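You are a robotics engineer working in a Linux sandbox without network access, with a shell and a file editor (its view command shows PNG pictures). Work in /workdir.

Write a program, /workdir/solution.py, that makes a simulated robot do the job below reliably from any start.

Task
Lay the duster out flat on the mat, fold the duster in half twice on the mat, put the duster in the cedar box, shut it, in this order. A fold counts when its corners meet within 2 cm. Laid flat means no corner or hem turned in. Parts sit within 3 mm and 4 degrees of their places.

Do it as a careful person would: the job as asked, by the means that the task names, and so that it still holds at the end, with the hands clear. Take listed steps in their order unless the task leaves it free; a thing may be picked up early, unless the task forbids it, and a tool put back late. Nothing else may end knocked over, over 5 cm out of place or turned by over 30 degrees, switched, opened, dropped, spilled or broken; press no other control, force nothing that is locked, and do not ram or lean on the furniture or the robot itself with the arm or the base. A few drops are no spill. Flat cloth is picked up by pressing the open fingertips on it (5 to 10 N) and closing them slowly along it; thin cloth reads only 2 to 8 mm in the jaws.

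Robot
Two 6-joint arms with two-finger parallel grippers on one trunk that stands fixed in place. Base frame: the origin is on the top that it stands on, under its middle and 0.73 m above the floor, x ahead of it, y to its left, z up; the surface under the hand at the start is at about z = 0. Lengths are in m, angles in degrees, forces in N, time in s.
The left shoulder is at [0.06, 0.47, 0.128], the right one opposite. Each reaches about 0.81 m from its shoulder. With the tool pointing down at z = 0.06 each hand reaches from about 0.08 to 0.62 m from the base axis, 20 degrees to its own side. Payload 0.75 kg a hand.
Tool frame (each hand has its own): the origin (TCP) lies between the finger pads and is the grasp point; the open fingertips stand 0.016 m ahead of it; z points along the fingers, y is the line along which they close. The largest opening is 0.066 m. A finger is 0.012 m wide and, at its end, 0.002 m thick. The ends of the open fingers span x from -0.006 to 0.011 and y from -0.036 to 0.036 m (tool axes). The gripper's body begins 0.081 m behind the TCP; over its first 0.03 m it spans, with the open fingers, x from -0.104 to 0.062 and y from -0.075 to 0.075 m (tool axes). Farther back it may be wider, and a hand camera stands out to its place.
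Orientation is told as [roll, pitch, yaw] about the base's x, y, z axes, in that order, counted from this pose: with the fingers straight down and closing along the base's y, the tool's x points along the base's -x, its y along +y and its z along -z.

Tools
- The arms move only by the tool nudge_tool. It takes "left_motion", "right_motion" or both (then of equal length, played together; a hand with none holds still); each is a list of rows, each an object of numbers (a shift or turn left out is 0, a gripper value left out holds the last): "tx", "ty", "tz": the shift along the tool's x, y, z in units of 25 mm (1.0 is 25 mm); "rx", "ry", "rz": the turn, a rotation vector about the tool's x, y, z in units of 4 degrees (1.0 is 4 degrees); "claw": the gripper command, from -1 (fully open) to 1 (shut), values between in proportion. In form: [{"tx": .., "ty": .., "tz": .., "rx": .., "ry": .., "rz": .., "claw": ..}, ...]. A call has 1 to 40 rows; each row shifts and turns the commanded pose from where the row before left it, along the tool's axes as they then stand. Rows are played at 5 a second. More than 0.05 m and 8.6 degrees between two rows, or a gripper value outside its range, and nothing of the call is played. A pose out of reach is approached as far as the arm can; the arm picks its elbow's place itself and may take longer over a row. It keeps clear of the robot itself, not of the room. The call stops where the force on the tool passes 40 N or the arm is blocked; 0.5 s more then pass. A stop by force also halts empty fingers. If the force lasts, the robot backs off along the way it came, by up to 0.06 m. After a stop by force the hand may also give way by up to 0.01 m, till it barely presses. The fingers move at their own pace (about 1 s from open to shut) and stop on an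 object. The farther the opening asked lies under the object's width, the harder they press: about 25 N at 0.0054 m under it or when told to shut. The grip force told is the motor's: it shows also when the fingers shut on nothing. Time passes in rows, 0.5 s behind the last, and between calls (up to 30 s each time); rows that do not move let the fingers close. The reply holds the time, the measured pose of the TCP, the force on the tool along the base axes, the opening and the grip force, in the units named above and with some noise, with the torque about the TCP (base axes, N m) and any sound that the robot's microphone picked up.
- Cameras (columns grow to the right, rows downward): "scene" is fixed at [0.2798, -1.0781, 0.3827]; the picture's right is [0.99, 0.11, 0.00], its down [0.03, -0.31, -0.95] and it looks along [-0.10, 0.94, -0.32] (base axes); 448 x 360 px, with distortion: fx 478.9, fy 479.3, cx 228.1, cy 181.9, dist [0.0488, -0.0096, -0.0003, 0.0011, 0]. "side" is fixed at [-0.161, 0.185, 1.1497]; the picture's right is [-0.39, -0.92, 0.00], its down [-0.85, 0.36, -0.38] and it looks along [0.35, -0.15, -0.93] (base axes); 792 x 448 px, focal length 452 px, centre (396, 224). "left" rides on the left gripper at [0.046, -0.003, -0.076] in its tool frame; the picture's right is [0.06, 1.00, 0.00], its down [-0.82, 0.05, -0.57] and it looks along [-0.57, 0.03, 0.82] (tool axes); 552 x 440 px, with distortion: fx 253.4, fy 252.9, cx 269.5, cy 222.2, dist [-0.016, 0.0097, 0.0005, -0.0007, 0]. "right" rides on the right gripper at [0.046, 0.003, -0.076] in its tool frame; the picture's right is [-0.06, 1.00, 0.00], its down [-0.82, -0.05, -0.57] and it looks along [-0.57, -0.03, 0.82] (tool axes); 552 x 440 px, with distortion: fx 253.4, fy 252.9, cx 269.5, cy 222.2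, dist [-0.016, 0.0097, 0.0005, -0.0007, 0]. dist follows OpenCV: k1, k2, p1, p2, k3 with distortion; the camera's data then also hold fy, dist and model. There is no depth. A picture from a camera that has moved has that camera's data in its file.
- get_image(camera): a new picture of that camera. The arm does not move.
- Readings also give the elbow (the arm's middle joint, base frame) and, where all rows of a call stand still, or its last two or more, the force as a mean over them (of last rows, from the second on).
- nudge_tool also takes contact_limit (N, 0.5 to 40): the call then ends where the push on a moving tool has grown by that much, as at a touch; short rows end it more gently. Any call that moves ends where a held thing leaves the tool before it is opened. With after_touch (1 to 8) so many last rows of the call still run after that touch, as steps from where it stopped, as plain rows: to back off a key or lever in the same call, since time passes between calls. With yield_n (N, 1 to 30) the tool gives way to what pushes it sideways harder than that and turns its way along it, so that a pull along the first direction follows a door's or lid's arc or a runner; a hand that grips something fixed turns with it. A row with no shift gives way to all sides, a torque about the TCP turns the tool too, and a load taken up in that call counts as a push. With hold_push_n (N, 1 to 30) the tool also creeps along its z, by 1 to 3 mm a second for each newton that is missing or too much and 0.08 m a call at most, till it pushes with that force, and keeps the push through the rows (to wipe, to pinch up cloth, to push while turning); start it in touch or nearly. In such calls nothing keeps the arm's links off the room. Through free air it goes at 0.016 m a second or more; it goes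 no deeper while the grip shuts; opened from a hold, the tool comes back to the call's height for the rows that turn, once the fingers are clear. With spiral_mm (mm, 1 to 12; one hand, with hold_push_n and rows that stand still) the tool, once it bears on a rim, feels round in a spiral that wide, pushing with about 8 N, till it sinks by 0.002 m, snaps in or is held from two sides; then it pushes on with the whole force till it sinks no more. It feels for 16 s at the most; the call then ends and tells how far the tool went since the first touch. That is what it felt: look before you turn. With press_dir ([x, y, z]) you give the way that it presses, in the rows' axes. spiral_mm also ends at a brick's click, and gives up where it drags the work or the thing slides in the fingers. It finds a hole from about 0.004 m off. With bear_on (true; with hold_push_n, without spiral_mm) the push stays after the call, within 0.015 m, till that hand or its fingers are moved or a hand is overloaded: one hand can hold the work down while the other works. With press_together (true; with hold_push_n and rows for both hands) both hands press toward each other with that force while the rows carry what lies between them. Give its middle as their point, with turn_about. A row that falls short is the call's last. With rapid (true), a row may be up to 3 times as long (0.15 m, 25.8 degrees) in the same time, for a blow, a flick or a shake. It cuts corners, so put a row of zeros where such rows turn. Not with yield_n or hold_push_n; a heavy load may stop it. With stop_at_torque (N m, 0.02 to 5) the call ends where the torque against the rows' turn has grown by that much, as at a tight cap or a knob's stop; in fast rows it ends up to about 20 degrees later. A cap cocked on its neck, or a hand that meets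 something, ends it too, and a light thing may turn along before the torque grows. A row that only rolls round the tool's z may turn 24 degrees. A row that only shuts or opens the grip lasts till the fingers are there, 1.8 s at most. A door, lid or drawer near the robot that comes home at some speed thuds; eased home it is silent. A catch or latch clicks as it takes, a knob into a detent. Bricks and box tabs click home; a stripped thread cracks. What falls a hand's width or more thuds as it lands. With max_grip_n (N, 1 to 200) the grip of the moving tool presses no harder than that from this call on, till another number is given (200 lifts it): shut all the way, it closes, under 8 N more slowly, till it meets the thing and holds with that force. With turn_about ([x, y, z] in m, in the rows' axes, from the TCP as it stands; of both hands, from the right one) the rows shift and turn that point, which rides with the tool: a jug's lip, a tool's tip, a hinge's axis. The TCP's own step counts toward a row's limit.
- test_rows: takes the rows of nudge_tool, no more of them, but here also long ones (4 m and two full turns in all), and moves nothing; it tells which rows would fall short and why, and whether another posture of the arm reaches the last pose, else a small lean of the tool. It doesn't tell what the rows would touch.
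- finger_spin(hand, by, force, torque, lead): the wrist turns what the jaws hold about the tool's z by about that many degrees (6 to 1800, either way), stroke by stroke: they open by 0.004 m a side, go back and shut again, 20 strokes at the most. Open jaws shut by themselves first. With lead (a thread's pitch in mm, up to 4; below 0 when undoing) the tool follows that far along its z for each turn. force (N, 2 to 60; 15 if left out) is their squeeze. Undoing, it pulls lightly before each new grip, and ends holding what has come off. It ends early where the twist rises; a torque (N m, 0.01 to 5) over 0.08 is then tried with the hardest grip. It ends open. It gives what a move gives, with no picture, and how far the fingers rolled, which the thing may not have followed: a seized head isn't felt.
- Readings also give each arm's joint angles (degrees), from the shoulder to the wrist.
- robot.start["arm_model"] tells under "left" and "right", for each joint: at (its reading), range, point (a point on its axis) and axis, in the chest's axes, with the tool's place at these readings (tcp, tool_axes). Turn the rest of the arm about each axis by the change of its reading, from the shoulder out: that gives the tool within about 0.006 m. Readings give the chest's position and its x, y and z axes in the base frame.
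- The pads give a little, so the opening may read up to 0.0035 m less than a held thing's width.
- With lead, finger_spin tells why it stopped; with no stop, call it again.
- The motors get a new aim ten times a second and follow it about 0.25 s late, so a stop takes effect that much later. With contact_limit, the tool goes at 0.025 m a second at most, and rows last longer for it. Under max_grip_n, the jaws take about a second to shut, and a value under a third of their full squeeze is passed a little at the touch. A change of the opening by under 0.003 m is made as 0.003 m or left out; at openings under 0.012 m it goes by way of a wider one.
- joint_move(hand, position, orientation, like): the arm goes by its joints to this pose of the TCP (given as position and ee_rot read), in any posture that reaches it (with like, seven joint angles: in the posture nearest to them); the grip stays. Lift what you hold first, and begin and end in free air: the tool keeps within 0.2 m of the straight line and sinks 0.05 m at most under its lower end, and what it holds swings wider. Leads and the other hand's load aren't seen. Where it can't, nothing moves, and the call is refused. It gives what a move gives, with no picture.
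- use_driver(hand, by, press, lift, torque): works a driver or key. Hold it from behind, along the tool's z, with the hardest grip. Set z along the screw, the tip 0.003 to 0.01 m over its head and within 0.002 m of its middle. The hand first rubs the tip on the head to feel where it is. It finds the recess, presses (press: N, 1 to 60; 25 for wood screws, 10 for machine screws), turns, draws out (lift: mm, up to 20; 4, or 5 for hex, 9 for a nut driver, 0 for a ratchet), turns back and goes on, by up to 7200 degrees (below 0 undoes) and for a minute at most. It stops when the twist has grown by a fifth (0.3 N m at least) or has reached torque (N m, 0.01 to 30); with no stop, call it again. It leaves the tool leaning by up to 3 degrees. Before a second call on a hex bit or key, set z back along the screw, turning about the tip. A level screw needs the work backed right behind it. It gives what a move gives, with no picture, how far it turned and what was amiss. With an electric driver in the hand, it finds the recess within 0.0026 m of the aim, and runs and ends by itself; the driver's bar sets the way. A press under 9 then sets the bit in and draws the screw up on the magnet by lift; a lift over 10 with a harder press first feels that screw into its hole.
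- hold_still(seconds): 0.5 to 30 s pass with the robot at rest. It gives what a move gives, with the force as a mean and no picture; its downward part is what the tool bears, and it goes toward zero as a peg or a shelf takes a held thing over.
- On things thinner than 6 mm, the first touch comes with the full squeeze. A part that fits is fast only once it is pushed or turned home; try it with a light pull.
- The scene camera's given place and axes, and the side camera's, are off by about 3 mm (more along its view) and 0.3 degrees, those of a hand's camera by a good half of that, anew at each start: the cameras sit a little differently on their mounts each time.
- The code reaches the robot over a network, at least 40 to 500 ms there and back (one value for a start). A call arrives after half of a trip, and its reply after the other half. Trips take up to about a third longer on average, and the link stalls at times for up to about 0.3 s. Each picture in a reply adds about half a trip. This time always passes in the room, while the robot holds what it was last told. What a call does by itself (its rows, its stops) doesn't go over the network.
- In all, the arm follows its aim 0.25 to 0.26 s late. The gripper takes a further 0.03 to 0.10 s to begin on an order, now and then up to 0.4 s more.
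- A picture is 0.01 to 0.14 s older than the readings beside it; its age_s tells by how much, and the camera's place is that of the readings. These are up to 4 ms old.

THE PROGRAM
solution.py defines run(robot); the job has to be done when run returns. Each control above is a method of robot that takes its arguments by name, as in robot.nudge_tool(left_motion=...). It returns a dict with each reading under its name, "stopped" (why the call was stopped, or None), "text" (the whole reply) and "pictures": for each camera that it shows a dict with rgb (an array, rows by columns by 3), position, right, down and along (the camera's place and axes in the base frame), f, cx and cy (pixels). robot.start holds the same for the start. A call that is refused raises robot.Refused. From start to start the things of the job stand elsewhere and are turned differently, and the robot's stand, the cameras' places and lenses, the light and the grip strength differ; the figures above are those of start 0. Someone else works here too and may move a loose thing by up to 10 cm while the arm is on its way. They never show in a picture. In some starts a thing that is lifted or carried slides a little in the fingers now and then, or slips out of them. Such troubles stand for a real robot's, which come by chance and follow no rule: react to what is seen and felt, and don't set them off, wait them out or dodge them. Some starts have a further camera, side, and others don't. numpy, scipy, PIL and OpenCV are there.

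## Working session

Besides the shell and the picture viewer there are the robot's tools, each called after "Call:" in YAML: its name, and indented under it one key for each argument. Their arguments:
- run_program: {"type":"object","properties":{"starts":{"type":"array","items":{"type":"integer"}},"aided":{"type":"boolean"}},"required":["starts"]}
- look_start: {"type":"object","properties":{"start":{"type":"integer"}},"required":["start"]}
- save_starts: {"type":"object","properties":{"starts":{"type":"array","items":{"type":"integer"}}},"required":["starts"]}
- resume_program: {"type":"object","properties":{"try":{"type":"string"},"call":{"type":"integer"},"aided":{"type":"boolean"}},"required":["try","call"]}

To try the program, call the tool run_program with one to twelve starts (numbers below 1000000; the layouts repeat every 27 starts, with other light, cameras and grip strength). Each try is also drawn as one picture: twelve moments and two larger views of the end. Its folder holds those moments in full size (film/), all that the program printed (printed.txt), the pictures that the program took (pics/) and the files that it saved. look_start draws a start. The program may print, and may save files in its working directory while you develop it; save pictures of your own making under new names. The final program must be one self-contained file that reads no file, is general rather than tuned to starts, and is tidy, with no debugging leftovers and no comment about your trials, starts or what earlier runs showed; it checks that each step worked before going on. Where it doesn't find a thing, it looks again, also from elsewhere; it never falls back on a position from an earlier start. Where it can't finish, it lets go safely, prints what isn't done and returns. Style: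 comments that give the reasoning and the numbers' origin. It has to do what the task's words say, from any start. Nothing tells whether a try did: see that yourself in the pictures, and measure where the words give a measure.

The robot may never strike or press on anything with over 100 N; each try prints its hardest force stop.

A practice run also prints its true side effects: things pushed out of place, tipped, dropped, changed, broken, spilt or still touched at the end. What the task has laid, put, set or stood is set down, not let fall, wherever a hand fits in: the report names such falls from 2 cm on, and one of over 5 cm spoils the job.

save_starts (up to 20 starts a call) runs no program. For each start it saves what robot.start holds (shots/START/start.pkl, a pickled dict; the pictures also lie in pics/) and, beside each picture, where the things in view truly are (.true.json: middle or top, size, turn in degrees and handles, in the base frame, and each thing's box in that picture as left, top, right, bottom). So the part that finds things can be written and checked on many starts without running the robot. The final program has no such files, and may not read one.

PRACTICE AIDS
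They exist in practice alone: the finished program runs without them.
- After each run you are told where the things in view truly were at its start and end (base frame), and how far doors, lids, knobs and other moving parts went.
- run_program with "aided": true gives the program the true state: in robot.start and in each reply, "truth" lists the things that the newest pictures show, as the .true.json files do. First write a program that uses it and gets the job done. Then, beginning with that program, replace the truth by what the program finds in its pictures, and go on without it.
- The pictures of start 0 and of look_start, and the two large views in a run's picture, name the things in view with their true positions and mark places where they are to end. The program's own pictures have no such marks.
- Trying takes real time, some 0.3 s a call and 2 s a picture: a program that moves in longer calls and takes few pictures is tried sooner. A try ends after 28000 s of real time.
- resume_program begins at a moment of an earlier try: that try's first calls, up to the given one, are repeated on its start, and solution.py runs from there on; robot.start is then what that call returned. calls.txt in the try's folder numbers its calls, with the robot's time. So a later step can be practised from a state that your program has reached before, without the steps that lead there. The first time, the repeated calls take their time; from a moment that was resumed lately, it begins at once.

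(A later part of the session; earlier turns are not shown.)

```bash
cd /workdir; cat src/60_hands.py src/70_flat.py
```

```text
# ---------------------------------------------------------------- handling cloth

class Grip:
    """Where and how a hand pinches; 'slide' is the way it moves to keep one finger on its spot."""

    def __init__(self, spot, R, slide=(0.0, 0.0), floor=0.0):
        self.spot, self.R, self.slide, self.floor = vec(spot), R, vec(slide), floor

    def pose(self, height):
        return tip_pose(vec(self.spot, self.floor + height), self.R)

    def shut(self, bite):
        """The same grip once the fingers have closed."""
        return Grip(self.spot + self.slide * (bite - 0.008) / 2, self.R, self.slide, self.floor)

    def touch_height(self):
        """A leaning finger lands on a corner 8 mm from its middle; the cloth is 1 mm thick."""
        return self.floor + 0.001 + 0.008 * np.sqrt(1 - self.R[2, 2] ** 2)


def grips_at(arm, spot, closing, slide=(0.0, 0.0), floor=0.0, leans=None):
    """The ways to pinch here along this direction, with the easiest first."""
    facing = bearing(spot - arm.shoulder[:2])
    yaws = sorted((bearing(closing) + 90, bearing(closing) - 90), key=lambda yaw: abs(wrap(yaw - facing)))
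    for yaw in yaws:
        for lean in leans or (0, 10, -10, 20, -20, 30, -30, 38):
            grip = Grip(spot, attitude(yaw, lean), slide, floor)
            if all(arm.reaches(grip.pose(z)) for z in (0.0, 0.03)):
                yield grip
                break


def hold(arms, rows):
    return {arm: [(None, None)] * rows for arm in arms}


def approach(rig, poses):
    """The stages that bring hands down to {arm: pose} from 7 cm above; an idle hand makes room."""
    above = {arm: arm.toward(tip_of(poses[arm]) + 0.07 * UP, poses[arm][:3, :3]) if arm in poses
             else resting_pose(arm) for arm in rig.arms}
    return rig.route(above) + [poses]


def hover(grips):
    return {arm: grip.pose(0.03) for arm, grip in grips.items()}


def come_to(rig, poses, opening):
    stopped = rig.follow(approach(rig, poses), speed=0.24, opening=opening)
    if stopped:
        raise Trouble(f"a hand was stopped on its way: {stopped}")
    rig.settle(poses, within=0.002, tries=1)


def touch_down(rig, grips, push):
    """Sets the hovering fingertips on their spots with this force.

    The joints' friction shows in the force, so it is counted from what it reads on the way down.
    """
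    def sink(shifts, shares):
        rig.play({arm: [(shifted(arm.aim, shift * share), None) for share in shares] + [(None, None)] * 3
                  for arm, shift in shifts.items()})

    sink({arm: UP * (grip.floor + 0.014 - arm.tip[2]) for arm, grip in grips.items()}, (0.4, 0.8, 1.0))
    idle = {arm: arm.force[2] for arm in grips}
    sink({arm: vec(0.8 * (grip.spot - arm.tip[:2]), grip.touch_height() - 0.001 - arm.tip[2])
          for arm, grip in grips.items()}, (0.6, 1.0))
    for _ in range(6):
        missing = {arm: push - arm.force[2] + idle[arm] for arm in grips}
        if max(missing.values()) < 1.5:
            break
        # The arm gives about 1 mm for 3 N.
        sink({arm: -UP * min(lack / 3000, 0.002) for arm, lack in missing.items() if lack >= 1.5}, (1.0,))


def pinch(rig, grips, bite, push):
    """Presses the open fingertips on the cloth and closes them slowly; True if all hands hold."""
    come_to(rig, hover(grips), bite)
    touch_down(rig, grips, push)
    aims = {arm: arm.aim for arm in grips}
    # The pleat giving way between the fingers can end a call early, so it may take several.
    for _ in range(5):
        now = min(bite, max(arm.width for arm in grips))
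        openings = vec(np.linspace(now, 0, 2 + int(now / 0.005))[1:], 0, 0)
        closed = (bite - np.maximum(openings - 0.003, 0.003)) / 2
        if not rig.play({arm: [(shifted(aims[arm], vec(grip.slide, 0) * way), opening)
                               for way, opening in zip(closed, openings)] for arm, grip in grips.items()}):
            break
    return holding(grips)


def holding(arms):
    """Empty jaws read 0 and a pleat of one layer about 2 mm."""
    return all(0.0008 < arm.width < 0.02 for arm in arms)


def at_height(arm, height):
    return arm.toward(vec(tip_of(arm.aim)[:2], height), arm.aim[:3, :3])


def rise(rig, arms, height=0.11):
    low = [arm for arm in arms if arm.tip[2] < height - 0.01]
    if low:
        rig.move({arm: at_height(arm, height) for arm in low}, speed=0.15)


def let_go(rig, arms, lowest=lambda place: 0.015, opening=0.04):
    """Sets down what the hands may hold, opens them and lifts them clear."""
    high = [arm for arm in arms if holding([arm]) and arm.tip[2] > lowest(arm.tip[:2]) + 0.015]
    if high:
        rig.move({arm: at_height(arm, lowest(arm.tip[:2])) for arm in high})
    shut = [arm for arm in arms if arm.width < opening - 0.005]
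    if shut:
        rig.jaws(shut, opening, rows=4)
    rise(rig, arms)


def smooth_and_let_go(rig, grips, bite):
    """Opens the fingers while they press lightly, which irons the pleat out again."""
    rig.move({arm: shifted(arm.aim, UP * (Grip((0, 0), arm.pose[:3, :3]).touch_height() + 0.001 - arm.tip[2]))
              for arm in grips}, speed=0.04)
    openings = vec(0, 0, np.linspace(0.006, bite, 6), bite)
    rig.play({arm: [(shifted(arm.aim, vec(-grip.slide, abs(arm.aim[2, 1])) * opening / 2), opening)
                    for opening in openings]
              for arm, grip in grips.items()}, hold_push_n=3.5)
    rise(rig, grips)


def carried(grips, middle, height, turn=0.0, ahead=None):
    """The hands' poses with their pinches moved as one to this middle, and turned about it.

    The hands keep their lean, unless 'ahead' tells how far the fingers are to point forward.  Side
    by side, they then need 0.18 m between their pinches, and splay by what is missing of that.
    """
    before, poses = np.mean([grip.spot for grip in grips.values()], axis=0), {}
    for arm, grip in grips.items():
        out, R = spin("z", turn)[:2, :2] @ (grip.spot - before), spin("z", turn) @ grip.R
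        if ahead is not None:
            yaw, splay = bearing(out * (out @ R[:2, 1])) - 90, max(0.0, 0.09 - norm(out)) / 0.07
            R = rotation(vec(across(unit(out)), 0) * splay) @ attitude(yaw, ahead * heading(yaw)[0])
        poses[arm] = arm.toward(vec(middle + out, height), R)
    return poses


class Lay:
    """A plan: pinch, lift until the cloth hangs free, then lower it along a line so that it trails."""

    def __init__(self, grips, bite, hang, start, end, turn, ahead=None):
        self.grips, self.bite, self.start, self.end = grips, bite, start, end
        grips = {arm: grip.shut(bite) for arm, grip in grips.items()}
        self.shut = {arm: grip.pose(0.005) for arm, grip in grips.items()}
        if len(grips) == 2 and hands_gap(*self.shut.values()) < HANDS_APART:
            raise Trouble("the hands would meet")
        self.turned = {arm: Grip(grip.spot, grip.R, spin("z", turn)[:2, :2] @ grip.slide)
                       for arm, grip in grips.items()}
        here = np.mean([grip.spot for grip in grips.values()], axis=0)
        top = hang + 0.025
        clear = min(top, 0.16)
        self.up = [carried(grips, here, 0.06), carried(grips, here, clear)]
        self.up += [carried(grips, here + (start - here) * share, clear + (top - clear) * min(1, 2 * share),
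                            turn * share, None if ahead is None or share < 0.5 else 0)
                    for share in (0.2, 0.4, 0.6, 0.8, 1.0)]
        # The way is longer than the drop.  What is to spare drags the hem just after it has
        # touched, so that it points backward before the rest comes down on it.
        spare = max(0.0, norm(end - start) - top)
        heights = vec(top - 0.03, top - 0.06, np.linspace(top - 0.06, 0.035, 4)[1:], 0.012)
        ways = top - heights + spare * vec(0.2, 0.7, 0.8, 0.9, 1.0, 1.0)
        self.down = [carried(grips, start + (end - start) * share, height, turn, ahead and ahead * share ** 2)
                     for share, height in zip(ways / ways[-1], heights)]

    def stages(self, rig):
        return approach(rig, hover(self.grips)) + [self.shut] + self.up + self.down

    def take(self, rig, push=6.0):
        return pinch(rig, self.grips, self.bite, push)

    def carry(self, rig, speed):
        """True if the cloth stayed in all hands until it lay."""
        if rig.follow(self.up, speed=min(speed, 0.16)) or not holding(self.grips):
            return False
        rig.play(hold(self.grips, 3))       # the swing dies down
        if speed < 0.24:
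            return not rig.follow(self.down, speed=speed) and holding(self.grips)
        return not (rig.follow(self.down[:-1], speed=speed, rapid=True) or rig.follow(self.down[-1:], speed=0.1))


class Wipe:
    """A plan: drag shut fingertips over the cloth; strokes are {arm: (grip, shift)}."""

    def __init__(self, strokes):
        self.grips = {arm: grip for arm, (grip, _) in strokes.items()}
        self.shifts = {arm: vec(shift, 0) for arm, (_, shift) in strokes.items()}

    def stages(self, rig):
        return approach(rig, hover(self.grips)) + [
            {arm: shifted(grip.pose(0.005), share * self.shifts[arm]) for arm, grip in self.grips.items()}
            for share in (0, 1)]

    def carry(self, rig):
        come_to(rig, hover(self.grips), 0.0)
        rig.move({arm: shifted(arm.aim, UP * (grip.touch_height() - arm.tip[2]))
                  for arm, grip in self.grips.items()}, speed=0.05)
        shares = vec(0, np.linspace(0, 1, int(max(map(norm, self.shifts.values())) / 0.006) + 2))
        rig.play({arm: [(shifted(arm.aim, shift * share), None) for share in shares]
                  for arm, shift in self.shifts.items()}, hold_push_n=3.5)
        rise(rig, self.grips)


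def clears(stages, wooden):
    """Whether the hands keep over the height of the box wherever it may stand."""
    hand = np.vstack([HAND, [(0, y, TIP_AHEAD) for y in (-0.02, 0.02)]])
    points = np.vstack([placed(hand, pose) for stage in stages for pose in stage.values()])
    return not np.any(wooden(points[:, :2]) & (points[:, 2] < BOX_RIM + 0.006))


def first_feasible(rig, makers, wooden=None):
    """The first plan that the arms can carry out; each maker builds one or raises Trouble."""
    for make in makers:
        try:
            plan = make()
            stages = plan.stages(rig)
        except Trouble:
            continue
        if (wooden is None or clears(stages, wooden)) and rig.allows(stages):
            return plan
    return None
# ---------------------------------------------------------------- plans for laying the duster out

# Where two pinches lie close together, the hands get past each other by leaning in opposite ways.
LEAN_PAIRS = ((None, None), ((25,), (-25,)), ((25,), (25,)), ((-25,), (25,)), ((35,), (35,)), ((35,), (-25,)))


def corner_spot(outline, index, inset, aside=0.0):
    """A spot this far inside a corner of the rim, and the direction that leads in."""
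    corner = outline.rim[index]
    near = outline.chart.places[outline.mask]
    inward = unit(near[np.linalg.norm(near - corner, axis=1) < 0.07].mean(0) - corner)
    return corner + inset * inward + aside * across(inward), inward


def one_handed(arm, spot, inward, place, floor=0.0):
    """Plans that hang the cloth from one pinch and draw it across the mat from left to right."""
    start, end = place + vec(0.06, 0.2), place + vec(0.05, -0.08 if side_of(arm) > 0 else -0.21)
    for turn in (wrap(90 - bearing(inward)), 0.0):
        for grip in grips_at(arm, spot, across(inward), floor=floor):
            yield lambda: Lay({arm: grip}, 0.05, 0.35, start, end, turn)


def lays_by_a_corner(rig, outline, place):
    """One hand hangs the cloth by a corner: the corner across from it then trails."""
    angles = outline.angles(0.07)
    corners = sorted(outline.corners(), key=lambda i: angles[i] + 300 * norm(outline.rim[i] - place))
    for spot, inward in [corner_spot(outline, i, 0.042) for i in corners] + [(outline.middle, vec(0, -1))]:
        for arm in sorted(rig.arms, key=lambda arm: norm(spot - arm.shoulder[:2])):
            yield from one_handed(arm, spot, inward, place)


def lays_from_anywhere(rig, outline, place, chance):
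    """Where the corners give no hold, any spot well inside the rim will stir the heap."""
    spots = outline.chart.places[outline.depth > min(0.03, 0.8 * outline.depth.max())]
    for spot in chance.choice(spots, 6):
        for arm in sorted(rig.arms, key=lambda arm: norm(spot - arm.shoulder[:2])):
            yield from one_handed(arm, spot, heading(chance.uniform(0, 180)), place)


def two_handed(rig, ends, place, hang, bite, trailing=None):
    """Plans for two pinches given as (spot, closing, slide); 'trailing' points into the cloth."""
    options = []
    for left, right in (ends, ends[::-1]):
        turn = wrap(90 - bearing(left[0] - right[0]))
        outward = trailing is None or heading(bearing(trailing) + turn)[0] < 0
        if abs(turn) < 115:
            options.append((abs(turn) + 60 * outward, left, right, turn, outward))
    for _, left, right, turn, outward in sorted(options, key=lambda option: option[0]):
        # Toward the robot the lay ends close to the mast, so the hands lean away from it.
        for short, leans in itertools.product((0.0, 0.015, 0.03), LEAN_PAIRS):
            start, end = (place + vec(x, 0) for x in ((-0.08 + short, 0.2 - short) if outward
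                                                      else (0.24, 0.005 - SIDE / 2 + short)))
            ahead = None if trailing is None else 0 if outward else -18
            for grips in itertools.product(*(grips_at(arm, *spot, leans=lean)
                                             for arm, spot, lean in zip(rig.arms, (left, right), leans))):
                yield lambda: Lay(dict(zip(rig.arms, grips)), bite, hang, start, end, turn, ahead)


def lays_by_a_hem(rig, outline, place, first, last):
    """Both hands take a hem by its ends and close along it."""
    run = outline.stretch_of_rim(first, last)
    along = unit(run[-1] - run[0])
    bite, ends = 0.044, []
    for points, way in ((run, along), (run[::-1], -along)):
        # Both fingertips have to land on the cloth, also where the corner is pointed.
        for steps, inset in itertools.product(range(14, 32), (0.012, 0.016)):
            skew = wrap(bearing(points[steps + 11] - points[steps - 11]) - bearing(way))
            closing = heading(bearing(way) + np.clip(skew, -10, 10))
            spot = points[steps] + inset * across(along)
            if outline.inside([spot + closing * bite / 2, spot - closing * bite / 2]).min() > 0.0055:
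                break
        ends.append((spot, closing, way))
    return two_handed(rig, ends, place, 0.245, bite, across(along))


def lays_by_both_ends(rig, outline, place):
    """Both hands take the points farthest apart, which leaves the two other corners hanging.

    One pinch sits beside the line between them, so that those corners do not cover each other.
    """
    gaps = np.linalg.norm(outline.rim[:, None] - outline.rim, axis=2)
    tips = sorted(np.unravel_index(gaps.argmax(), gaps.shape), key=lambda i: outline.angles(0.05)[i])
    along = unit(outline.rim[tips[1]] - outline.rim[tips[0]])
    narrow = corner_spot(outline, tips[0], 0.04)[0]
    for aside in (0.028, -0.028, 0.018, -0.018, 0.0):
        broad = corner_spot(outline, tips[1], 0.035 + abs(aside), aside)[0]
        if outline.inside([broad + across(along) * side for side in (0.022, -0.022)]).min() > 0.004:
            break
    ends = [(spot, across(along), (0, 0)) for spot in (narrow, broad)]
    return two_handed(rig, ends, place, 0.225, 0.05)


def wipes(rig, strokes):
    """Plans for two strokes given as (spot, shift); the left hand takes the one farther left."""
    strokes = sorted(strokes, key=lambda stroke: -stroke[0][1])
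    for closing in (vec(0, 1), vec(1, 1), vec(1, -1), vec(1, 0)):
        for grips in itertools.product(*(grips_at(arm, spot, closing) for arm, (spot, _) in zip(rig.arms, strokes))):
            yield lambda: Wipe({arm: (grip, shift) for arm, grip, (_, shift) in zip(rig.arms, grips, strokes)})


def slides(rig, quad, shift):
    """Both hands draw the flat cloth along by the side that leads."""
    lead = np.argmax((quad.corners + np.roll(quad.corners, -1, 0)) @ shift)
    first, last = quad.corners[lead], quad.corners[(lead + 1) % 4]
    along = unit(last - first)
    shift = shift + 0.007 * unit(shift)     # the soft joints give that much before the cloth moves
    return wipes(rig, [(spot + 0.035 * across(along), shift) for spot in (first + 0.04 * along, last - 0.04 * along)])
```

```bash
cd /workdir; cat src/75_fold.py src/80_lid.py src/90_job.py
```

```text
# ---------------------------------------------------------------- plans for folding and stowing

# Pinched up along its middle line, the cloth hangs in two equal halves: that is the fold.  It is
# then laid over on its side.  The half that lands below takes the longer way round the bend.

def first_folds(rig, flat, place):
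    """The hands take the middles of the side hems, turn a quarter and lay the crease to the left."""
    right, left = flat.at(0.5, 0), flat.at(0.5, 1)
    along = unit(left - right)
    spots = left - 0.022 * along, right + 0.022 * along
    for end_y, way, crease, lean in itertools.product((0.095, 0.075, 0.055, 0.035), (0.18, 0.16), (180, 0), (9, 13)):
        grips = {arm: Grip(spot, attitude(bearing(along) + 90 + 90 * side_of(arm), lean))
                 for arm, spot in zip(rig.arms, spots)}
        end = place + vec(0, end_y)
        yield lambda: Lay(grips, 0.044, 0.13, end - vec(0, way), end, wrap(crease - bearing(along)))


def second_folds(rig, strip, place):
    """The hands lean apart to pinch the strip's middle close together, and lay it over forward.

    The lower layer follows by friction alone and lags, so the bite is the widest.  The right hand
    takes the very edge of the hems: the pleat's round top then stays outside its jaws, where it
    cannot prop them open.
    """
    hems, crease = strip.at(0.5, 0), strip.at(0.5, 1)
    along = unit(crease - hems)
    bias = 0.003 * across(along)
    for end_y, lean in itertools.product((0.03, 0.0, 0.05), (30, 36, 42)):
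        grips = {rig.left: Grip(crease - 0.02 * along + bias, attitude(bearing(-along), lean)),
                 rig.right: Grip(hems + 0.014 * along + bias, attitude(bearing(along), 45))}
        end = place + vec(0.09, end_y)
        yield lambda: Lay(grips, 0.064, 0.13, end - vec(0.175, 0), end, wrap(90 - bearing(along)))


class Stow:
    """A plan: the left hand takes the packet by its closed corner and lays it into the box.

    All layers meet at that corner, so none can shift against another while they hang from it.
    The jaws come tilted like a beak, the lower finger under the packet and the upper one over it.
    """

    BITE, DEPTH = 0.04, 0.018
    # The fingertips' way down, as (distance past the box's middle along its diagonal, height).  The
    # packet hangs 0.17 m long: its low end brushes over the rim, and so trails when it lands.
    WAY_IN = ((-0.17, 0.26), (-0.17, 0.22), (-0.10, 0.20), (-0.04, 0.16), (0.01, 0.11), (0.05, 0.07), (0.08, 0.042))

    def __init__(self, arm, packet, box, side):
        self.arm, self.side = arm, side
        self.out = unit(packet.at(1, 1) - packet.middle)
        reach = packet.outline.rim @ self.out
        corner = packet.outline.rim[reach > reach.max() - 0.015].mean(0)
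        self.corner = corner + self.out * (reach.max() - corner @ self.out)
        middle, yaw = box
        self.diagonal = heading(bearing(self.out) + wrap(yaw + 45 - bearing(self.out), 90))
        held, over = self.corner - self.DEPTH * self.out, middle + self.WAY_IN[0][0] * self.diagonal
        self.up = [self.beak(held - 0.01 * self.out, 0.04), self.beak(held - 0.05 * self.out, 0.13),
                   self.beak((held - 0.05 * self.out + over) / 2, 0.23, tilt=39)]
        self.down = [self.beak(middle + way * self.diagonal, height, out=self.diagonal, tilt=33)
                     for way, height in self.WAY_IN]

    def beak(self, place, height, opening=0.0, out=None, tilt=45):
        """The pose with the lower fingertip here, pointing against 'out'."""
        out = self.out if out is None else out
        R = rotation(vec(across(out), 0) * np.radians(tilt)) @ attitude(bearing(out) + self.side)
        return tip_pose(vec(place, height) + R[:, 1] * np.sign(R[2, 1]) * opening / 2, R)

    def before(self):
        return {self.arm: self.beak(self.corner + 0.012 * self.out, 0.012, self.BITE)}

    def stages(self, rig):
        return approach(rig, self.before()) + [{self.arm: pose} for pose in self.up + self.down]

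    def take(self, rig):
        arm, outside, inside = self.arm, self.corner + 0.012 * self.out, self.corner - self.DEPTH * self.out
        come_to(rig, self.before(), self.BITE)
        # Lower than 3 mm the fingertip sticks on the mat; the packet's bend is 10 mm high and more.
        lag = self.beak(outside, 0.004, self.BITE)[2, 3] - arm.pose[2, 3]
        rig.move({arm: shifted(arm.aim, UP * lag)}, speed=0.04)
        lead = arm.aim[:3, 3] - self.beak(outside, 0.004, self.BITE)[:3, 3]
        rig.move({arm: shifted(arm.aim, vec(inside - outside, 0))}, speed=0.03)
        for _ in range(3):
            openings = vec(np.linspace(min(arm.width, self.BITE), 0, 8)[1:], 0, 0)
            if not rig.play({arm: [(shifted(self.beak(inside, 0.011 - 0.007 * opening / self.BITE, opening), lead), opening)
                                   for opening in openings]}):
                break
        return holding([arm])

    def carry(self, rig):
        """True if the packet stayed in the hand until it lay in the box."""
        arm = self.arm
        if not self.take(rig) or rig.move({arm: self.up + self.down}, speed=0.1) or not holding([arm]):
            return False
        pose = arm.aim
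        upward = pose[:3, 1] * np.sign(pose[2, 1])
        rig.play({arm: [(shifted(pose, upward * opening / 2), opening) for opening in (0.007, 0.014, 0.02, 0.02)]})
        rig.move({arm: [shifted(arm.aim, -pose[:3, 2] * way) for way in (0.03, 0.1)]}, speed=0.07)
        return True
# ---------------------------------------------------------------- the lid

class Shut:
    """A plan: the left hand takes the lid by its knob and sets it into the box's mouth."""

    def __init__(self, arm, lid, height, box, hand_yaw):
        self.arm = arm
        self.lid = pose_of(vec(lid[0], height), spin("z", lid[1]))
        self.seat = pose_of(vec(box[0], LID_ON_BOX), spin("z", lid[1] + wrap(box[1] - lid[1], 90)))
        self.grasp = tip_pose(vec(lid[0], height + 0.003), attitude(hand_yaw))

    def way(self, held):
        """The hand's poses for a lid that lies at 'held' in its axes; the lid's plug clears the rim."""
        return [pose_of(vec(lid[:2, 3], height), lid[:3, :3]) @ inverse(held)
                for lid, height in ((self.lid, 0.1), (self.seat, 0.1), (self.seat, LID_ON_BOX))]

    def before(self):
        return {self.arm: shifted(self.grasp, 0.035 * UP)}

    def stages(self, rig):
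        return approach(rig, self.before()) + [{self.arm: pose}
                                               for pose in [self.grasp] + self.way(inverse(self.grasp) @ self.lid)]

    def holds_knob(self):
        return abs(self.arm.width - KNOB_WIDTH) < 0.004

    def take(self, rig):
        """Where the lid then lies in the hand's axes; None if the knob was not there."""
        arm = self.arm
        come_to(rig, self.before(), 0.05)
        # The hand's camera sees the knob to the last, in case the lid has been moved meanwhile.
        knob = knob_in(rig.look(arm), self.lid[:2, 3], self.lid[2, 3])
        if knob is None or norm(knob - self.lid[:2, 3]) > 0.004:
            return None
        rig.sink_toward(arm, self.grasp, (0.015, 0.005, 0.0))
        rig.jaws([arm], 0.0, rows=6)
        if not self.holds_knob():
            return None
        held = inverse(arm.pose) @ self.lid
        held[1, 3] = 0.0                    # the jaws centre the knob between them
        return held

    def carry(self, rig):
        arm, held = self.arm, self.take(rig)
        if held is not None:
            *high, seat = self.way(held)
            if not rig.move({arm: high}, speed=0.11) and self.holds_knob():
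                rig.sink_toward(arm, seat, (0.022, 0.016, 0.012, 0.009))
            self.set_down(rig)
        rig.jaws([arm], 0.05, rows=4)
        rise(rig, [arm], 0.13)

    def set_down(self, rig):
        """Sinks in steps of 2.5 mm until the lid is borne by what is under it."""
        arm, idle = self.arm, None
        while self.holds_knob() and tip_of(arm.aim)[2] > LID_ON_BOARD - 0.005:
            rig.play({arm: [(shifted(arm.aim, -0.0025 * UP), None)] + [(None, None)] * 3})
            idle = arm.force[2] if idle is None else min(idle, arm.force[2])
            if arm.force[2] > idle + 4.5:
                break
# ---------------------------------------------------------------- the job

MOST_LAYS = 40          # in all; a duster that behaves needs four or five
MOST_ROUNDS = 5         # of laying out, folding and stowing


class Job:
    STEPS = ("lay the duster out flat", "fold it once", "fold it again", "put it in the box", "shut the box")

    def __init__(self, robot):
        self.rig = Rig(robot)
        self.scout = Scout(self.rig)
        self.chance = np.random.default_rng(0)
        self.done = 0                       # how many of the steps hold
        self.lays = 0
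        self.last_seen = self.box = self.hem_laid = None

    @property
    def place(self):
        """The flat duster's middle: as near as the mast allows, and wholly on the mat."""
        return self.scout.on_mat(0.06, -0.015)

    def lowest(self, place):
        return LID_ON_BOX + 0.016 if self.scout.wooden(place) else 0.015

    def let_go(self):
        let_go(self.rig, self.rig.arms, self.lowest)

    def look(self, radius=0.19, height=0.003):
        outline = self.scout.duster(self.last_seen, radius, height)
        self.last_seen = outline.middle
        return outline

    def find_box(self):
        self.box = self.scout.find("box", box_in, [] if self.box is None else [self.box[0]])

    def within_box(self, places):
        """How far these places lie inside the box's walls."""
        middle, yaw = self.box
        return BOX_INNER / 2 - np.abs((places - middle) @ spin("z", yaw)[:2, :2]).max(-1)

    def shift_onto_mat(self, quad):
        """The shift that puts all corners 6 mm inside the mat's edge; zero if they are on it."""
        corners, room = self.scout.from_mat(quad.corners), MAT_SIZE / 2
        if np.abs(corners).max() < room - 0.002:
            return vec(0, 0)
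        shift = np.minimum(room - 0.008 - corners.max(0), 0) + np.maximum(0.008 - room - corners.min(0), 0)
        return self.scout.calibration.mat[:2, :2] @ shift

    # ------------------------------------------------------------ laying out

    def fetches(self, outline):
        """Plans that bring the cloth back to the mat from the box or from its board."""
        self.find_box()
        places, depth = outline.chart.places[outline.mask], outline.depth[outline.mask]
        # The open fingers need 35 mm to the walls, on either side of them.
        free = np.abs(self.within_box(places) + 0.004) > 0.04
        spot = places[np.argmax(np.minimum(depth, 0.03) + 0.03 * free)]
        floor = BOX_FLOOR if self.scout.wooden(spot) else 0.0
        for turn in (0, 90):
            yield from one_handed(self.rig.left, spot, heading(self.box[1] + turn), self.place, floor)

    def ways_to_spread(self, outline, history):
        """The next moves, best first, as (kind, plans).

        Hung by a corner, the heap shows the corner across from it.  Hung by those two, it shows a
        whole hem.  Hung by a hem, it opens; each further hem takes out what the last one left.
        """
        rig, lays = self.rig, [None] + [kind for kind in history if kind not in ("missed", "slide")]
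        last, place = lays[-1], self.place + vec(0, self.chance.uniform(-0.005, 0.005))
        stuck = lays[-3:] == ["hem"] * 3 and outline.openness < 0.8
        if (last in ("ends", "hem") or outline.openness > 0.7) and not stuck:
            hems = []
            for doubt, first, end in outline.hems():
                way = bearing(outline.rim[end] - outline.rim[first])
                if last == "ends":
                    # That lay leaves a triangle: its far side is a bend, its left side a single hem.
                    doubt += 9 * (abs(wrap(way - 90)) < 20) - 3 * (abs(wrap(way + 135)) < 30)
                elif last == "hem":
                    # The hem that was just laid keeps what its pinches have caught.
                    doubt += 1.5 * (abs(wrap(way - self.hem_laid)) < 45)
                hems.append((doubt, first, end))
            for rank, (doubt, first, end) in enumerate(sorted(hems)):
                if doubt < 4.5:
                    # With the best hem out of reach, the cloth goes where both hands reach all of it.
                    yield "hem", lays_by_a_hem(rig, outline, place + min(rank, 1) * vec(0.05, 0.065), first, end)
        if last == "corner" or (last != "ends" and outline.openness > 0.45):
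            yield "ends", lays_by_both_ends(rig, outline, place)
        yield "corner", lays_by_a_corner(rig, outline, place)

    def next_move(self, quad, history):
        outline = quad.outline
        self.scout.rest()
        if self.scout.wooden(outline.chart.places[outline.mask]).mean() < 0.5:
            moves = self.ways_to_spread(outline, history)
            if quad.is_flat() and history[-3:] != ["slide"] * 3:
                moves = itertools.chain([("slide", slides(self.rig, quad, self.shift_onto_mat(quad)))], moves)
            if history[-2:] == ["missed"] * 2:
                moves = [("corner", lays_from_anywhere(self.rig, outline, self.place, self.chance))]
            for kind, makers in moves:
                plan = first_feasible(self.rig, makers, self.scout.wooden)
                if plan:
                    return kind, plan
        plan = first_feasible(self.rig, self.fetches(outline))
        if plan is None:
            raise Trouble("no hand can take hold of the duster where it lies")
        return "fetch", plan

    def make_move(self, kind, plan):
        """Tells what became of the move: its kind, 'missed' or 'lost'."""
        if kind == "slide":
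            plan.carry(self.rig)
            return kind
        if not plan.take(self.rig):
            return "missed"
        self.last_seen = self.place
        # A hem is laid briskly, so that the far corners keep trailing.
        if not plan.carry(self.rig, 0.4 if kind == "hem" else 0.22):
            return "lost"
        if kind == "hem":
            self.hem_laid = 90 * np.sign(plan.end[0] - plan.start[0])
            smooth_and_let_go(self.rig, plan.turned, plan.bite)
        return kind

    def lay_out(self):
        history = []
        while True:
            quad = Quad(self.look())
            if quad.is_flat() and not self.shift_onto_mat(quad).any():
                quad = self.scout.inspect(quad)
                if quad.is_flat() and not self.shift_onto_mat(quad).any():
                    return quad
            if self.lays == MOST_LAYS:
                raise Trouble("the duster will not lie flat")
            self.lays += 1
            move = self.next_move(quad, history)
            try:
                history.append(self.make_move(*move))
            except Trouble:
                history.append("missed")
            self.let_go()

    # ------------------------------------------------------------ folding and stowing

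    def fold(self, quad, folds, push, before, after):
        """Folds a cloth that measures 'before' into one that measures 'after'."""
        for _ in range(3):
            self.scout.rest()
            plan = first_feasible(self.rig, folds(self.rig, quad, self.place), self.scout.wooden)
            if plan is None:
                raise Trouble("the hands cannot fold the duster where it lies")
            if plan.take(self.rig, push) and plan.carry(self.rig, 0.12):
                self.last_seen = plan.end + 0.06 * unit(plan.start - plan.end)
                self.rig.jaws(self.rig.arms, 0.03, rows=4)
                rise(self.rig, self.rig.arms)
            else:
                self.let_go()
            quad = Quad(self.look(0.17, 0.005))
            if quad.is_folded(*after) and not self.shift_onto_mat(quad).any():
                return quad
            if not quad.is_folded(*before):
                break
        raise Trouble("the fold's corners do not meet")

    def stow(self, packet):
        for _ in range(3):
            self.find_box()
            plan = first_feasible(self.rig, (lambda: Stow(self.rig.left, packet, self.box, side) for side in (-90, 90)))
            if plan is None:
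                raise Trouble("the hand cannot take the folded duster where it lies")
            if plan.carry(self.rig):
                return self.check_stowed()
            self.let_go()
            packet = Quad(self.look(0.12, 0.005))
            if not packet.is_folded(*PACKET) or self.scout.wooden(packet.middle):
                break
        raise Trouble("the folded duster was not carried to the box")

    def check_stowed(self):
        self.find_box()
        self.last_seen = self.box[0]
        outline = Outline(self.box[0], BOX_FLOOR + 0.006, self.scout.wooden)
        outline.add(self.rig.left.view)
        if outline.mask is None or self.within_box(outline.close().rim).min() < -0.004:
            raise Trouble("the duster is not wholly in the box")
        if not Quad(outline).is_folded(*PACKET):
            raise Trouble("the duster came unfolded in the box")

    def fold_into_box(self):
        """A step that fails has spoiled the ones before it, so they are done again."""
        for rounds_left in reversed(range(MOST_ROUNDS)):
            try:
                self.done = 0
                quad = self.lay_out()
                self.done = 1
                quad = self.fold(quad, first_folds, 6.0, SQUARE, STRIP)
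                self.done = 2
                quad = self.fold(quad, second_folds, 9.0, STRIP, PACKET)
                self.done = 3
                self.stow(quad)
                self.done = 4
                return
            except Trouble as trouble:
                if not rounds_left or self.lays == MOST_LAYS:
                    raise
                print(f"Starting over: {trouble}.")
                self.let_go()

    # ------------------------------------------------------------ shutting

    def lid_seen(self, view):
        """The lid's middle, its yaw, and the height of its upper face: on the board or on the box."""
        for height in (LID_ON_BOARD, LID_ON_BOX):
            found = lid_in(view, height)
            if found and abs(found[2]) < 0.02:
                return found[0], found[1], height + found[2]
        return None

    def shut(self):
        guesses = []
        for _ in range(6):
            middle, yaw, height = self.scout.find("lid", self.lid_seen, guesses)
            on_box = height > (LID_ON_BOARD + LID_ON_BOX) / 2
            # A lid whose plug has not entered stands 3 mm or more too high.
            if on_box and height < LID_ON_BOX + 0.002 and norm(middle - self.box[0]) < 0.006:
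                self.done = 5
                return
            level = max(height, LID_ON_BOX) if on_box else LID_ON_BOARD
            plan = first_feasible(self.rig, (lambda: Shut(self.rig.left, (middle, yaw), level, self.box, hand_yaw)
                                             for hand_yaw in (-45, -70, -20, 0, -90)))
            if plan is None:
                raise Trouble("the hand cannot take the lid where it lies")
            plan.carry(self.rig)
            guesses = [self.box[0], middle]
        raise Trouble("the lid does not go home")

    def withdraw(self):
        self.let_go()
        self.scout.rest()


def run(robot):
    job = Job(robot)
    try:
        job.scout.calibrate()
        job.fold_into_box()
        job.shut()
        print("Done: the duster is folded twice and lies in the shut box.")
    except Trouble as trouble:
        print(f"Gave up: {trouble}.  Not done: {'; '.join(Job.STEPS[job.done:])}.")
    try:
        job.withdraw()
    except Trouble as trouble:
        print(f"The hands could not be drawn back: {trouble}.")
```

```bash
cd /workdir; cat src/50_cloth.py src/58_scout.py
```

```text
# ---------------------------------------------------------------- seeing the duster

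SIDE = 0.27     # the duster's edge
# Its outline along x and y: flat, folded once and folded twice.
SQUARE, STRIP, PACKET = (SIDE, SIDE), (SIDE, SIDE / 2), (SIDE / 2, SIDE / 2)


def behind_fingers(points, camera, tool):
    """Which of these points the open fingers hide from their own hand's camera."""
    eye = (inverse(tool) @ camera)[:3, 3]
    rays = (points - camera[:3, 3]) @ tool[:3, :3]
    share = (np.sign(rays[..., 1]) * FULL_OPENING / 2 - eye[1]) / (rays[..., 1] + 1e-9)
    x, back = eye[0] + share * rays[..., 0], TIP_AHEAD - eye[2] - share * rays[..., 2]
    # A finger's inner face is a triangle that widens toward the palm; 4 mm are added all round.
    return (back > -0.004) & (x < 0.013 + 0.32 * back) & ((x > -0.005 - 0.2 * back) | (back > 0.06))


def sight_quality(points, view, camera, tool):
    """How steeply a hand's camera looks down on these points; 0 where it does not see them."""
    pixels = view.project(points, camera)
    inside = np.all((pixels > 3) & (pixels < np.array(view.rgb.shape[1::-1]) - 4), axis=-1)
    steep = (camera[2, 3] - points[..., 2]) / np.linalg.norm(points - camera[:3, 3], axis=-1)
    return np.where(inside & (steep > 0.6) & ~behind_fingers(points, camera, tool), steep, 0)


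def hues(view):
    """Two images: how orange each pixel is, and whether it is too vivid to be cedar.

    With the mat taken as grey, the log of red over green is 0.6 on the duster and 0.35 to 0.6 on
    the wood.  Green over blue tells them apart, but for the box's walls, and those are dim.
    """
    red, green, blue = np.moveaxis((view.rgb + 3) / view.arm.grey, 2, 0)
    return np.log(red / green), (np.log(green / blue) > 0.58) & (red - blue > 0.8)


class Outline:
    """The duster as seen from above, put together from several pictures."""

    CELL = 0.002

    def __init__(self, middle, height, wooden):
        self.chart, self.height = Chart(middle, 1.0, self.CELL), height
        self.points = np.dstack([self.chart.places, np.full(self.chart.places.shape[:2], height)])
        self.wooden = wooden(self.chart.places)
        self.quality = np.zeros(self.wooden.shape)
        self.orange = np.zeros(self.wooden.shape, bool)
        self.mask = None

    def add(self, view):
        """Takes over the cells that this picture shows more steeply than those before it."""
        quality = sight_quality(self.points, view, view.pose, view.tool)
        orange, vivid = (self.chart.draw(view, image, self.height) for image in hues(view))
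        orange = np.where(self.wooden, vivid > 0.5, orange > 0.3)
        self.orange = np.where(quality > self.quality, orange, self.orange)
        self.quality = np.maximum(quality, self.quality)
        cloth = grow(shrink(self.orange, 1), 1)
        # Parts that a finger cuts apart in the picture still belong together.
        labels, count = ndimage.label(cloth | (grow(cloth, 20) & (self.quality == 0)))
        sizes = np.bincount(labels[cloth], minlength=count + 1)
        big_enough = sizes.max() * self.CELL ** 2 > 0.03 * SIDE ** 2
        self.mask = ndimage.binary_fill_holes(cloth & (labels == sizes.argmax())) if big_enough else None

    def unseen(self):
        """Points that may be cloth and have not been in a picture."""
        blank = (self.quality == 0) & ~self.mask
        return self.points[blank & grow(blank & grow(self.mask, 2), 20)]

    def close(self):
        """Traces the rim in steps of 2 mm, anticlockwise."""
        contours = cv2.findContours(self.mask.astype(np.uint8), cv2.RETR_EXTERNAL, cv2.CHAIN_APPROX_NONE)[0]
        rim = self.chart.places[tuple(max(contours, key=len)[:, 0, ::-1].T)]
        rim = ndimage.gaussian_filter1d(rim, 0.8, axis=0, mode="wrap")
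        if cv2.contourArea(rim.astype(np.float32), oriented=True) < 0:
            rim = rim[::-1]
        rim = np.vstack([rim, rim[:1]])
        way = np.r_[0, np.cumsum(np.linalg.norm(np.diff(rim, axis=0), axis=1))]
        steps = np.arange(0, way[-1], self.CELL)
        self.rim = np.stack([np.interp(steps, way, rim[:, axis]) for axis in (0, 1)], 1)
        self.middle = self.chart.places[self.mask].mean(0)
        self.openness = self.mask.sum() * self.CELL ** 2 / SIDE ** 2
        self.depth = ndimage.distance_transform_edt(self.mask) * self.CELL
        return self

    def inside(self, places):
        """How far these places lie inside the rim."""
        return self.chart.at(self.depth, np.asarray(places, float))

    def angles(self, length):
        """The inner angle at each point of the rim, between chords of this length."""
        ahead, behind = (np.roll(self.rim, by * round(length / self.CELL), 0) - self.rim for by in (-1, 1))
        return np.degrees(np.angle((behind @ [1, 1j]) / (ahead @ [1, 1j]))) % 360

    def corners(self):
        """The indices of the rim's outward corners."""
        angles = (self.angles(0.012) + self.angles(0.026)) / 2
        sharpest = angles == ndimage.minimum_filter1d(angles, 17, mode="wrap")
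        return np.flatnonzero(sharpest & (angles < 150))

    def stretch_of_rim(self, first, last):
        return self.rim[(first + np.arange((last - first) % len(self.rim) + 1)) % len(self.rim)]

    def hems(self):
        """Straight runs of the rim that may be whole hems, as (doubt, first index, last index)."""
        corners, found = self.corners(), []
        # A clean corner is square both close up and farther in; a pleated one is a narrow tail.
        skew = (np.abs(self.angles(0.026) - 90) + np.abs(self.angles(0.06) - 90)) / 2
        for first in corners:
            for last in corners:
                run = self.stretch_of_rim(first, last)
                length = norm(run[-1] - run[0])
                if not 0.6 * SIDE < length < 1.08 * SIDE or len(run) * self.CELL > 1.15 * length:
                    continue
                bow = np.abs((run - run[0]) @ across(unit(run[-1] - run[0]))).max()
                # A run that goes round a further corner may pass from one layer's hem to another's.
                passed = np.count_nonzero((corners - first - 1) % len(self.rim) < len(run) - 2)
                doubt = abs(length - SIDE) / 0.025 + bow / 0.015 + skew[[first, last]].sum() / 45 + 2.5 * passed
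                found.append((float(doubt), first, last))
        return sorted(found)


class Quad:
    """Four straight sides fitted to an outline; its corners run anticlockwise from the near right."""

    def __init__(self, outline):
        self.outline, rim = outline, outline.rim
        corners = cv2.boxPoints(cv2.minAreaRect((rim * 1000).astype(np.float32))).astype(float) / 1000
        corners = np.array(sorted(corners, key=lambda corner: bearing(corner - corners.mean(0))))
        for reach in (0.02, 0.012, 0.006, 0.004):
            normals, offsets = [], []
            for start, end in zip(corners, np.roll(corners, -1, 0)):
                inward = across(unit(end - start))
                share, off = (rim - start) @ (end - start) / norm(end - start) ** 2, (rim - start) @ inward
                near = (np.abs(share - 0.5) < 0.42) & (np.abs(off) < reach)
                slope, offset = np.polyfit(share[near], off[near], 1) if near.sum() > 15 else (0, 0)
                normals.append(across(unit(end - start + slope * inward)))
                offsets.append(normals[-1] @ (start + offset * inward))
            corners = np.array([np.linalg.lstsq([normals[i - 1], normals[i]], [offsets[i - 1], offsets[i]],
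                                                rcond=None)[0] for i in range(4)])
        self.corners, self.middle = corners, corners.mean(0)
        self.sides = np.linalg.norm(np.roll(corners, -1, 0) - corners, axis=1)
        self.diagonals = np.linalg.norm(corners[2:] - corners[:2], axis=1)
        # How far the cloth falls short of each corner, and how far its rim strays from the sides.
        self.blunt = np.linalg.norm(rim[:, None] - corners, axis=2).min(0)
        self.stray = np.abs((rim @ np.array(normals).T - offsets).min(1)).max()

    def at(self, ahead, left):
        """The point at these shares (0 to 1) of the way from the near side and from the right one."""
        return vec((1 - ahead) * (1 - left), ahead * (1 - left), ahead * left, (1 - ahead) * left) @ self.corners

    def is_flat(self):
        """A corner or hem that is turned in costs 13 mm or more: the cloth bends no tighter."""
        return (self.sides.min() > SIDE - 0.01 and self.diagonals.min() > np.sqrt(2) * SIDE - 0.016
                and self.blunt.max() < 0.009 and self.stray < 0.009)

    def is_folded(self, length, width):
        """Whether all layers lie on one oblong; corners 2 cm apart would add 1 cm or more to it."""
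        excess = self.sides - [length, width, length, width]
        return excess.max() < 0.012 and excess.min() > -0.02 and self.blunt.max() < 0.018 and self.stray < 0.014
# ---------------------------------------------------------------- looking about

# Fingertip poses (x, y, z, yaw, lean).  The first list scans the bench in front of the robot; the
# others count from the mat's middle and differ in every joint, so that each offset shows.
SCAN = [(0.24, -0.22, 0.24, 20, -25), (0.32, -0.08, 0.2, 45, -10), (0.38, -0.32, 0.24, 20, -20),
        (0.2, -0.3, 0.24, 80, 0)]
SIGHTS = {"right": [(0.04, -0.03, 0.2, 110, -10), (0.11, 0.01, 0.08, 60, 10), (0.04, -0.07, 0.1, -20, 0),
                    (0.04, -0.17, 0.16, 50, 20), (0.1, -0.05, 0.15, 0, -15), (0.06, 0.0, 0.14, 80, 0)],
          "left": [(0.14, 0.33, 0.24, -90, -10), (0.02, 0.31, 0.2, -80, 15), (0.06, 0.15, 0.12, -140, 0),
                   (0.04, 0.13, 0.08, -70, 15), (0.06, 0.15, 0.13, 0, -10), (0.1, 0.13, 0.15, -45, 0),
                   (0.08, 0.18, 0.16, -100, 10)]}
ENOUGH_SIGHTS = 5


def side_of(arm):
    return np.sign(arm.shoulder[1])


def resting_pose(arm):
    """High up, clear of the mat and of the other arm."""
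    return tip_pose(vec(0.27, 0.27 * side_of(arm), 0.2), attitude(-50 * side_of(arm)))


class Scout:
    """Moves the hands' cameras about to find the mat, the box, its lid and the duster."""

    def __init__(self, rig):
        self.rig = rig
        self.calibration = Calibration(rig)
        self.views = [arm.view for arm in rig.arms]

    def on_mat(self, x, y):
        return (self.calibration.mat @ vec(x, y, 0, 1))[:2]

    def from_mat(self, places):
        return (places - self.calibration.mat[:2, 3]) @ self.calibration.mat[:2, :2]

    def wooden(self, places):
        """The side of the bench beyond the mat's left edge, where the box has its place."""
        return self.from_mat(places)[..., 1] > MAT_SIZE / 2 + 0.008

    def look_from(self, arm, pose):
        """A picture from this pose, with the other hand out of the way; None if it cannot get there."""
        rig, other = self.rig, self.rig.other(arm)
        if not arm.reaches(pose):
            return None
        goals = {arm: pose}
        if side_of(other) * other.tip[1] < 0.22:
            goals[other] = resting_pose(other)
            if not rig.allows(rig.route(goals)):
                rig.travel({other: goals.pop(other)})
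        if not rig.allows(rig.route(goals)):
            return None
        rig.travel(goals)
        self.views.append(rig.look(arm))
        return arm.view

    def rest(self):
        """Draws the hands back, first the one that is in the other's way."""
        for arm in sorted(self.rig.arms, key=lambda arm: -side_of(arm) * arm.tip[1]):
            if norm(arm.tip - tip_of(resting_pose(arm))) > 0.03:
                self.rig.travel({arm: resting_pose(arm)})

    def calibrate(self):
        def sight(arm, place, z, yaw, lean):
            view = self.look_from(arm, tip_pose(vec(place, z), attitude(yaw, lean)))
            return view is not None and self.calibration.add(view)

        if not any(sight(self.rig.right, vec(x, y), *rest) for x, y, *rest in SCAN):
            raise Trouble("the mat is not in sight")
        for arm in (self.rig.right, self.rig.left):
            for x, y, *rest in SIGHTS[arm.name]:
                if self.calibration.count(arm) < ENOUGH_SIGHTS:
                    sight(arm, self.calibration.mat[:2, 3] + (x, y), *rest)
            if self.calibration.count(arm) < 3:
                raise Trouble(f"the {arm.name} hand's camera does not make out the mat")
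        self.balance_colours()

    def balance_colours(self):
        """The mat is grey, and so tells each camera's colour cast."""
        points = np.pad(Chart(self.on_mat(0, 0), 0.36, 0.01).places, ((0, 0), (0, 0), (0, 1)))
        for view in self.views:
            view.pose = view.arm.camera_pose(view.angles, view.told)
        for arm in self.rig.arms:
            colours = [sample(view.rgb, view.project(points))[sight_quality(points, view, view.pose, view.tool) > 0]
                       for view in self.views if view.arm is arm]
            arm.grey = np.median(np.vstack(colours), axis=0) + 3

    def likely_places(self, vivid):
        """Where the pictures so far show most of the duster's colour, or of the wood's; then the rest."""
        chart = Chart((0.25, 0), 1.5, 0.01)
        points = np.dstack([chart.places, np.full(chart.places.shape[:2], 0.02)])
        left = (np.abs(chart.places[..., 0] - 0.24) < 0.24) & (np.abs(chart.places[..., 1]) < 0.6)
        for _ in range(8):
            seen = hits = 0
            for view in self.views:
                orange, bright = hues(view)
                shown = sight_quality(points, view, view.pose, view.tool) > 0
                seen = seen + shown
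                hits = hits + shown * (chart.draw(view, (orange > 0.28) & (bright == vivid), 0.02) > 0.5)
            promise = blur(hits / np.maximum(seen, 1) + 0.05 * (seen == 0), 5)
            place = chart.places[np.unravel_index(np.argmax(np.where(left, promise, -1)), left.shape)]
            left &= np.linalg.norm(chart.places - place, axis=2) > 0.1
            yield place

    def look_down(self, arm, place, height):
        """A picture from straight over a place, with the fingers leaning out of the way."""
        for turn in (90, 60, 30):
            pose = tip_pose(UP * height, attitude(-turn * side_of(arm), -25))
            camera = pose @ inverse(arm.view.tool) @ arm.view.pose
            view = self.look_from(arm, shifted(pose, vec(place - camera[:2, 3], 0)))
            if view is not None:
                return view
        return None

    def find(self, name, seen_in, guesses):
        """What seen_in makes of a picture from straight over the thing."""
        for place in itertools.chain(guesses, self.likely_places(vivid=False)):
            for _ in range(3):
                view = self.look_down(self.rig.left, place, 0.17)
                found = view and seen_in(view)
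                if not found:
                    break
                if norm(found[0] - place) < 0.025:
                    return found
                place = found[0]
        raise Trouble(f"the {name} is not in sight")

    def view_of(self, wanted):
        """A picture that shows as much of these points as one can, as steeply as it can."""
        wanted = wanted[::max(1, len(wanted) // 300)]
        middle = wanted.mean(0)[:2]
        arm = self.rig.left if self.from_mat(middle)[1] > 0.17 else self.rig.right
        mount, now, options = inverse(arm.view.tool) @ arm.view.pose, arm.pose, []
        shifts = (-0.12, -0.06, 0, 0.06, 0.12)
        for yaw, lean, x, y, z in itertools.product((0, 45, 90), (-28, -10, 10), shifts, shifts, (0.17, 0.23, 0.3)):
            pose = tip_pose(vec(middle + (x, y), z), attitude(-yaw * side_of(arm), lean))
            quality = sight_quality(wanted, arm.view, pose @ mount, pose)
            effort = 0.1 * norm(pose[:3, 3] - now[:3, 3]) + 0.03 * norm(rotvec_of(pose[:3, :3].T @ now[:3, :3]))
            options.append(((quality > 0).mean() + 0.5 * quality.mean() - effort, pose))
        options = (pose for _, pose in sorted(options, key=lambda option: -option[0]) if arm.reaches(pose))
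        for pose in itertools.islice(options, 12):
            view = self.look_from(arm, pose)
            if view is not None:
                return view
        return None

    def inspect(self, quad):
        """The quad once more, with each corner seen from straight above: a curled one hides at a slant."""
        outline = quad.outline
        for corner in quad.corners:
            near = np.linalg.norm(outline.chart.places - corner, axis=2) < 0.02
            view = self.view_of(outline.points[near]) if outline.quality[near].mean() < 0.96 else None
            if view is not None:
                outline.add(view)
        if outline.mask is None:
            raise Trouble("the duster has gone from its place")
        return Quad(outline.close())

    def duster(self, guess=None, radius=0.19, height=0.003):
        """The duster's whole outline, traced at this height."""
        for place in itertools.chain([] if guess is None else [guess], self.likely_places(vivid=True)):
            outline = Outline(place, height, self.wooden)
            wanted = outline.points[np.linalg.norm(outline.chart.places - place, axis=2) < radius]
            for _ in range(5):
                view = self.view_of(wanted)
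                if view is not None:
                    outline.add(view)
                if view is None or outline.mask is None:
                    break
                wanted = outline.unseen()
                if len(wanted) == 0:
                    break
            if outline.mask is not None:
                return outline.close()
        raise Trouble("the duster is not in sight")
```

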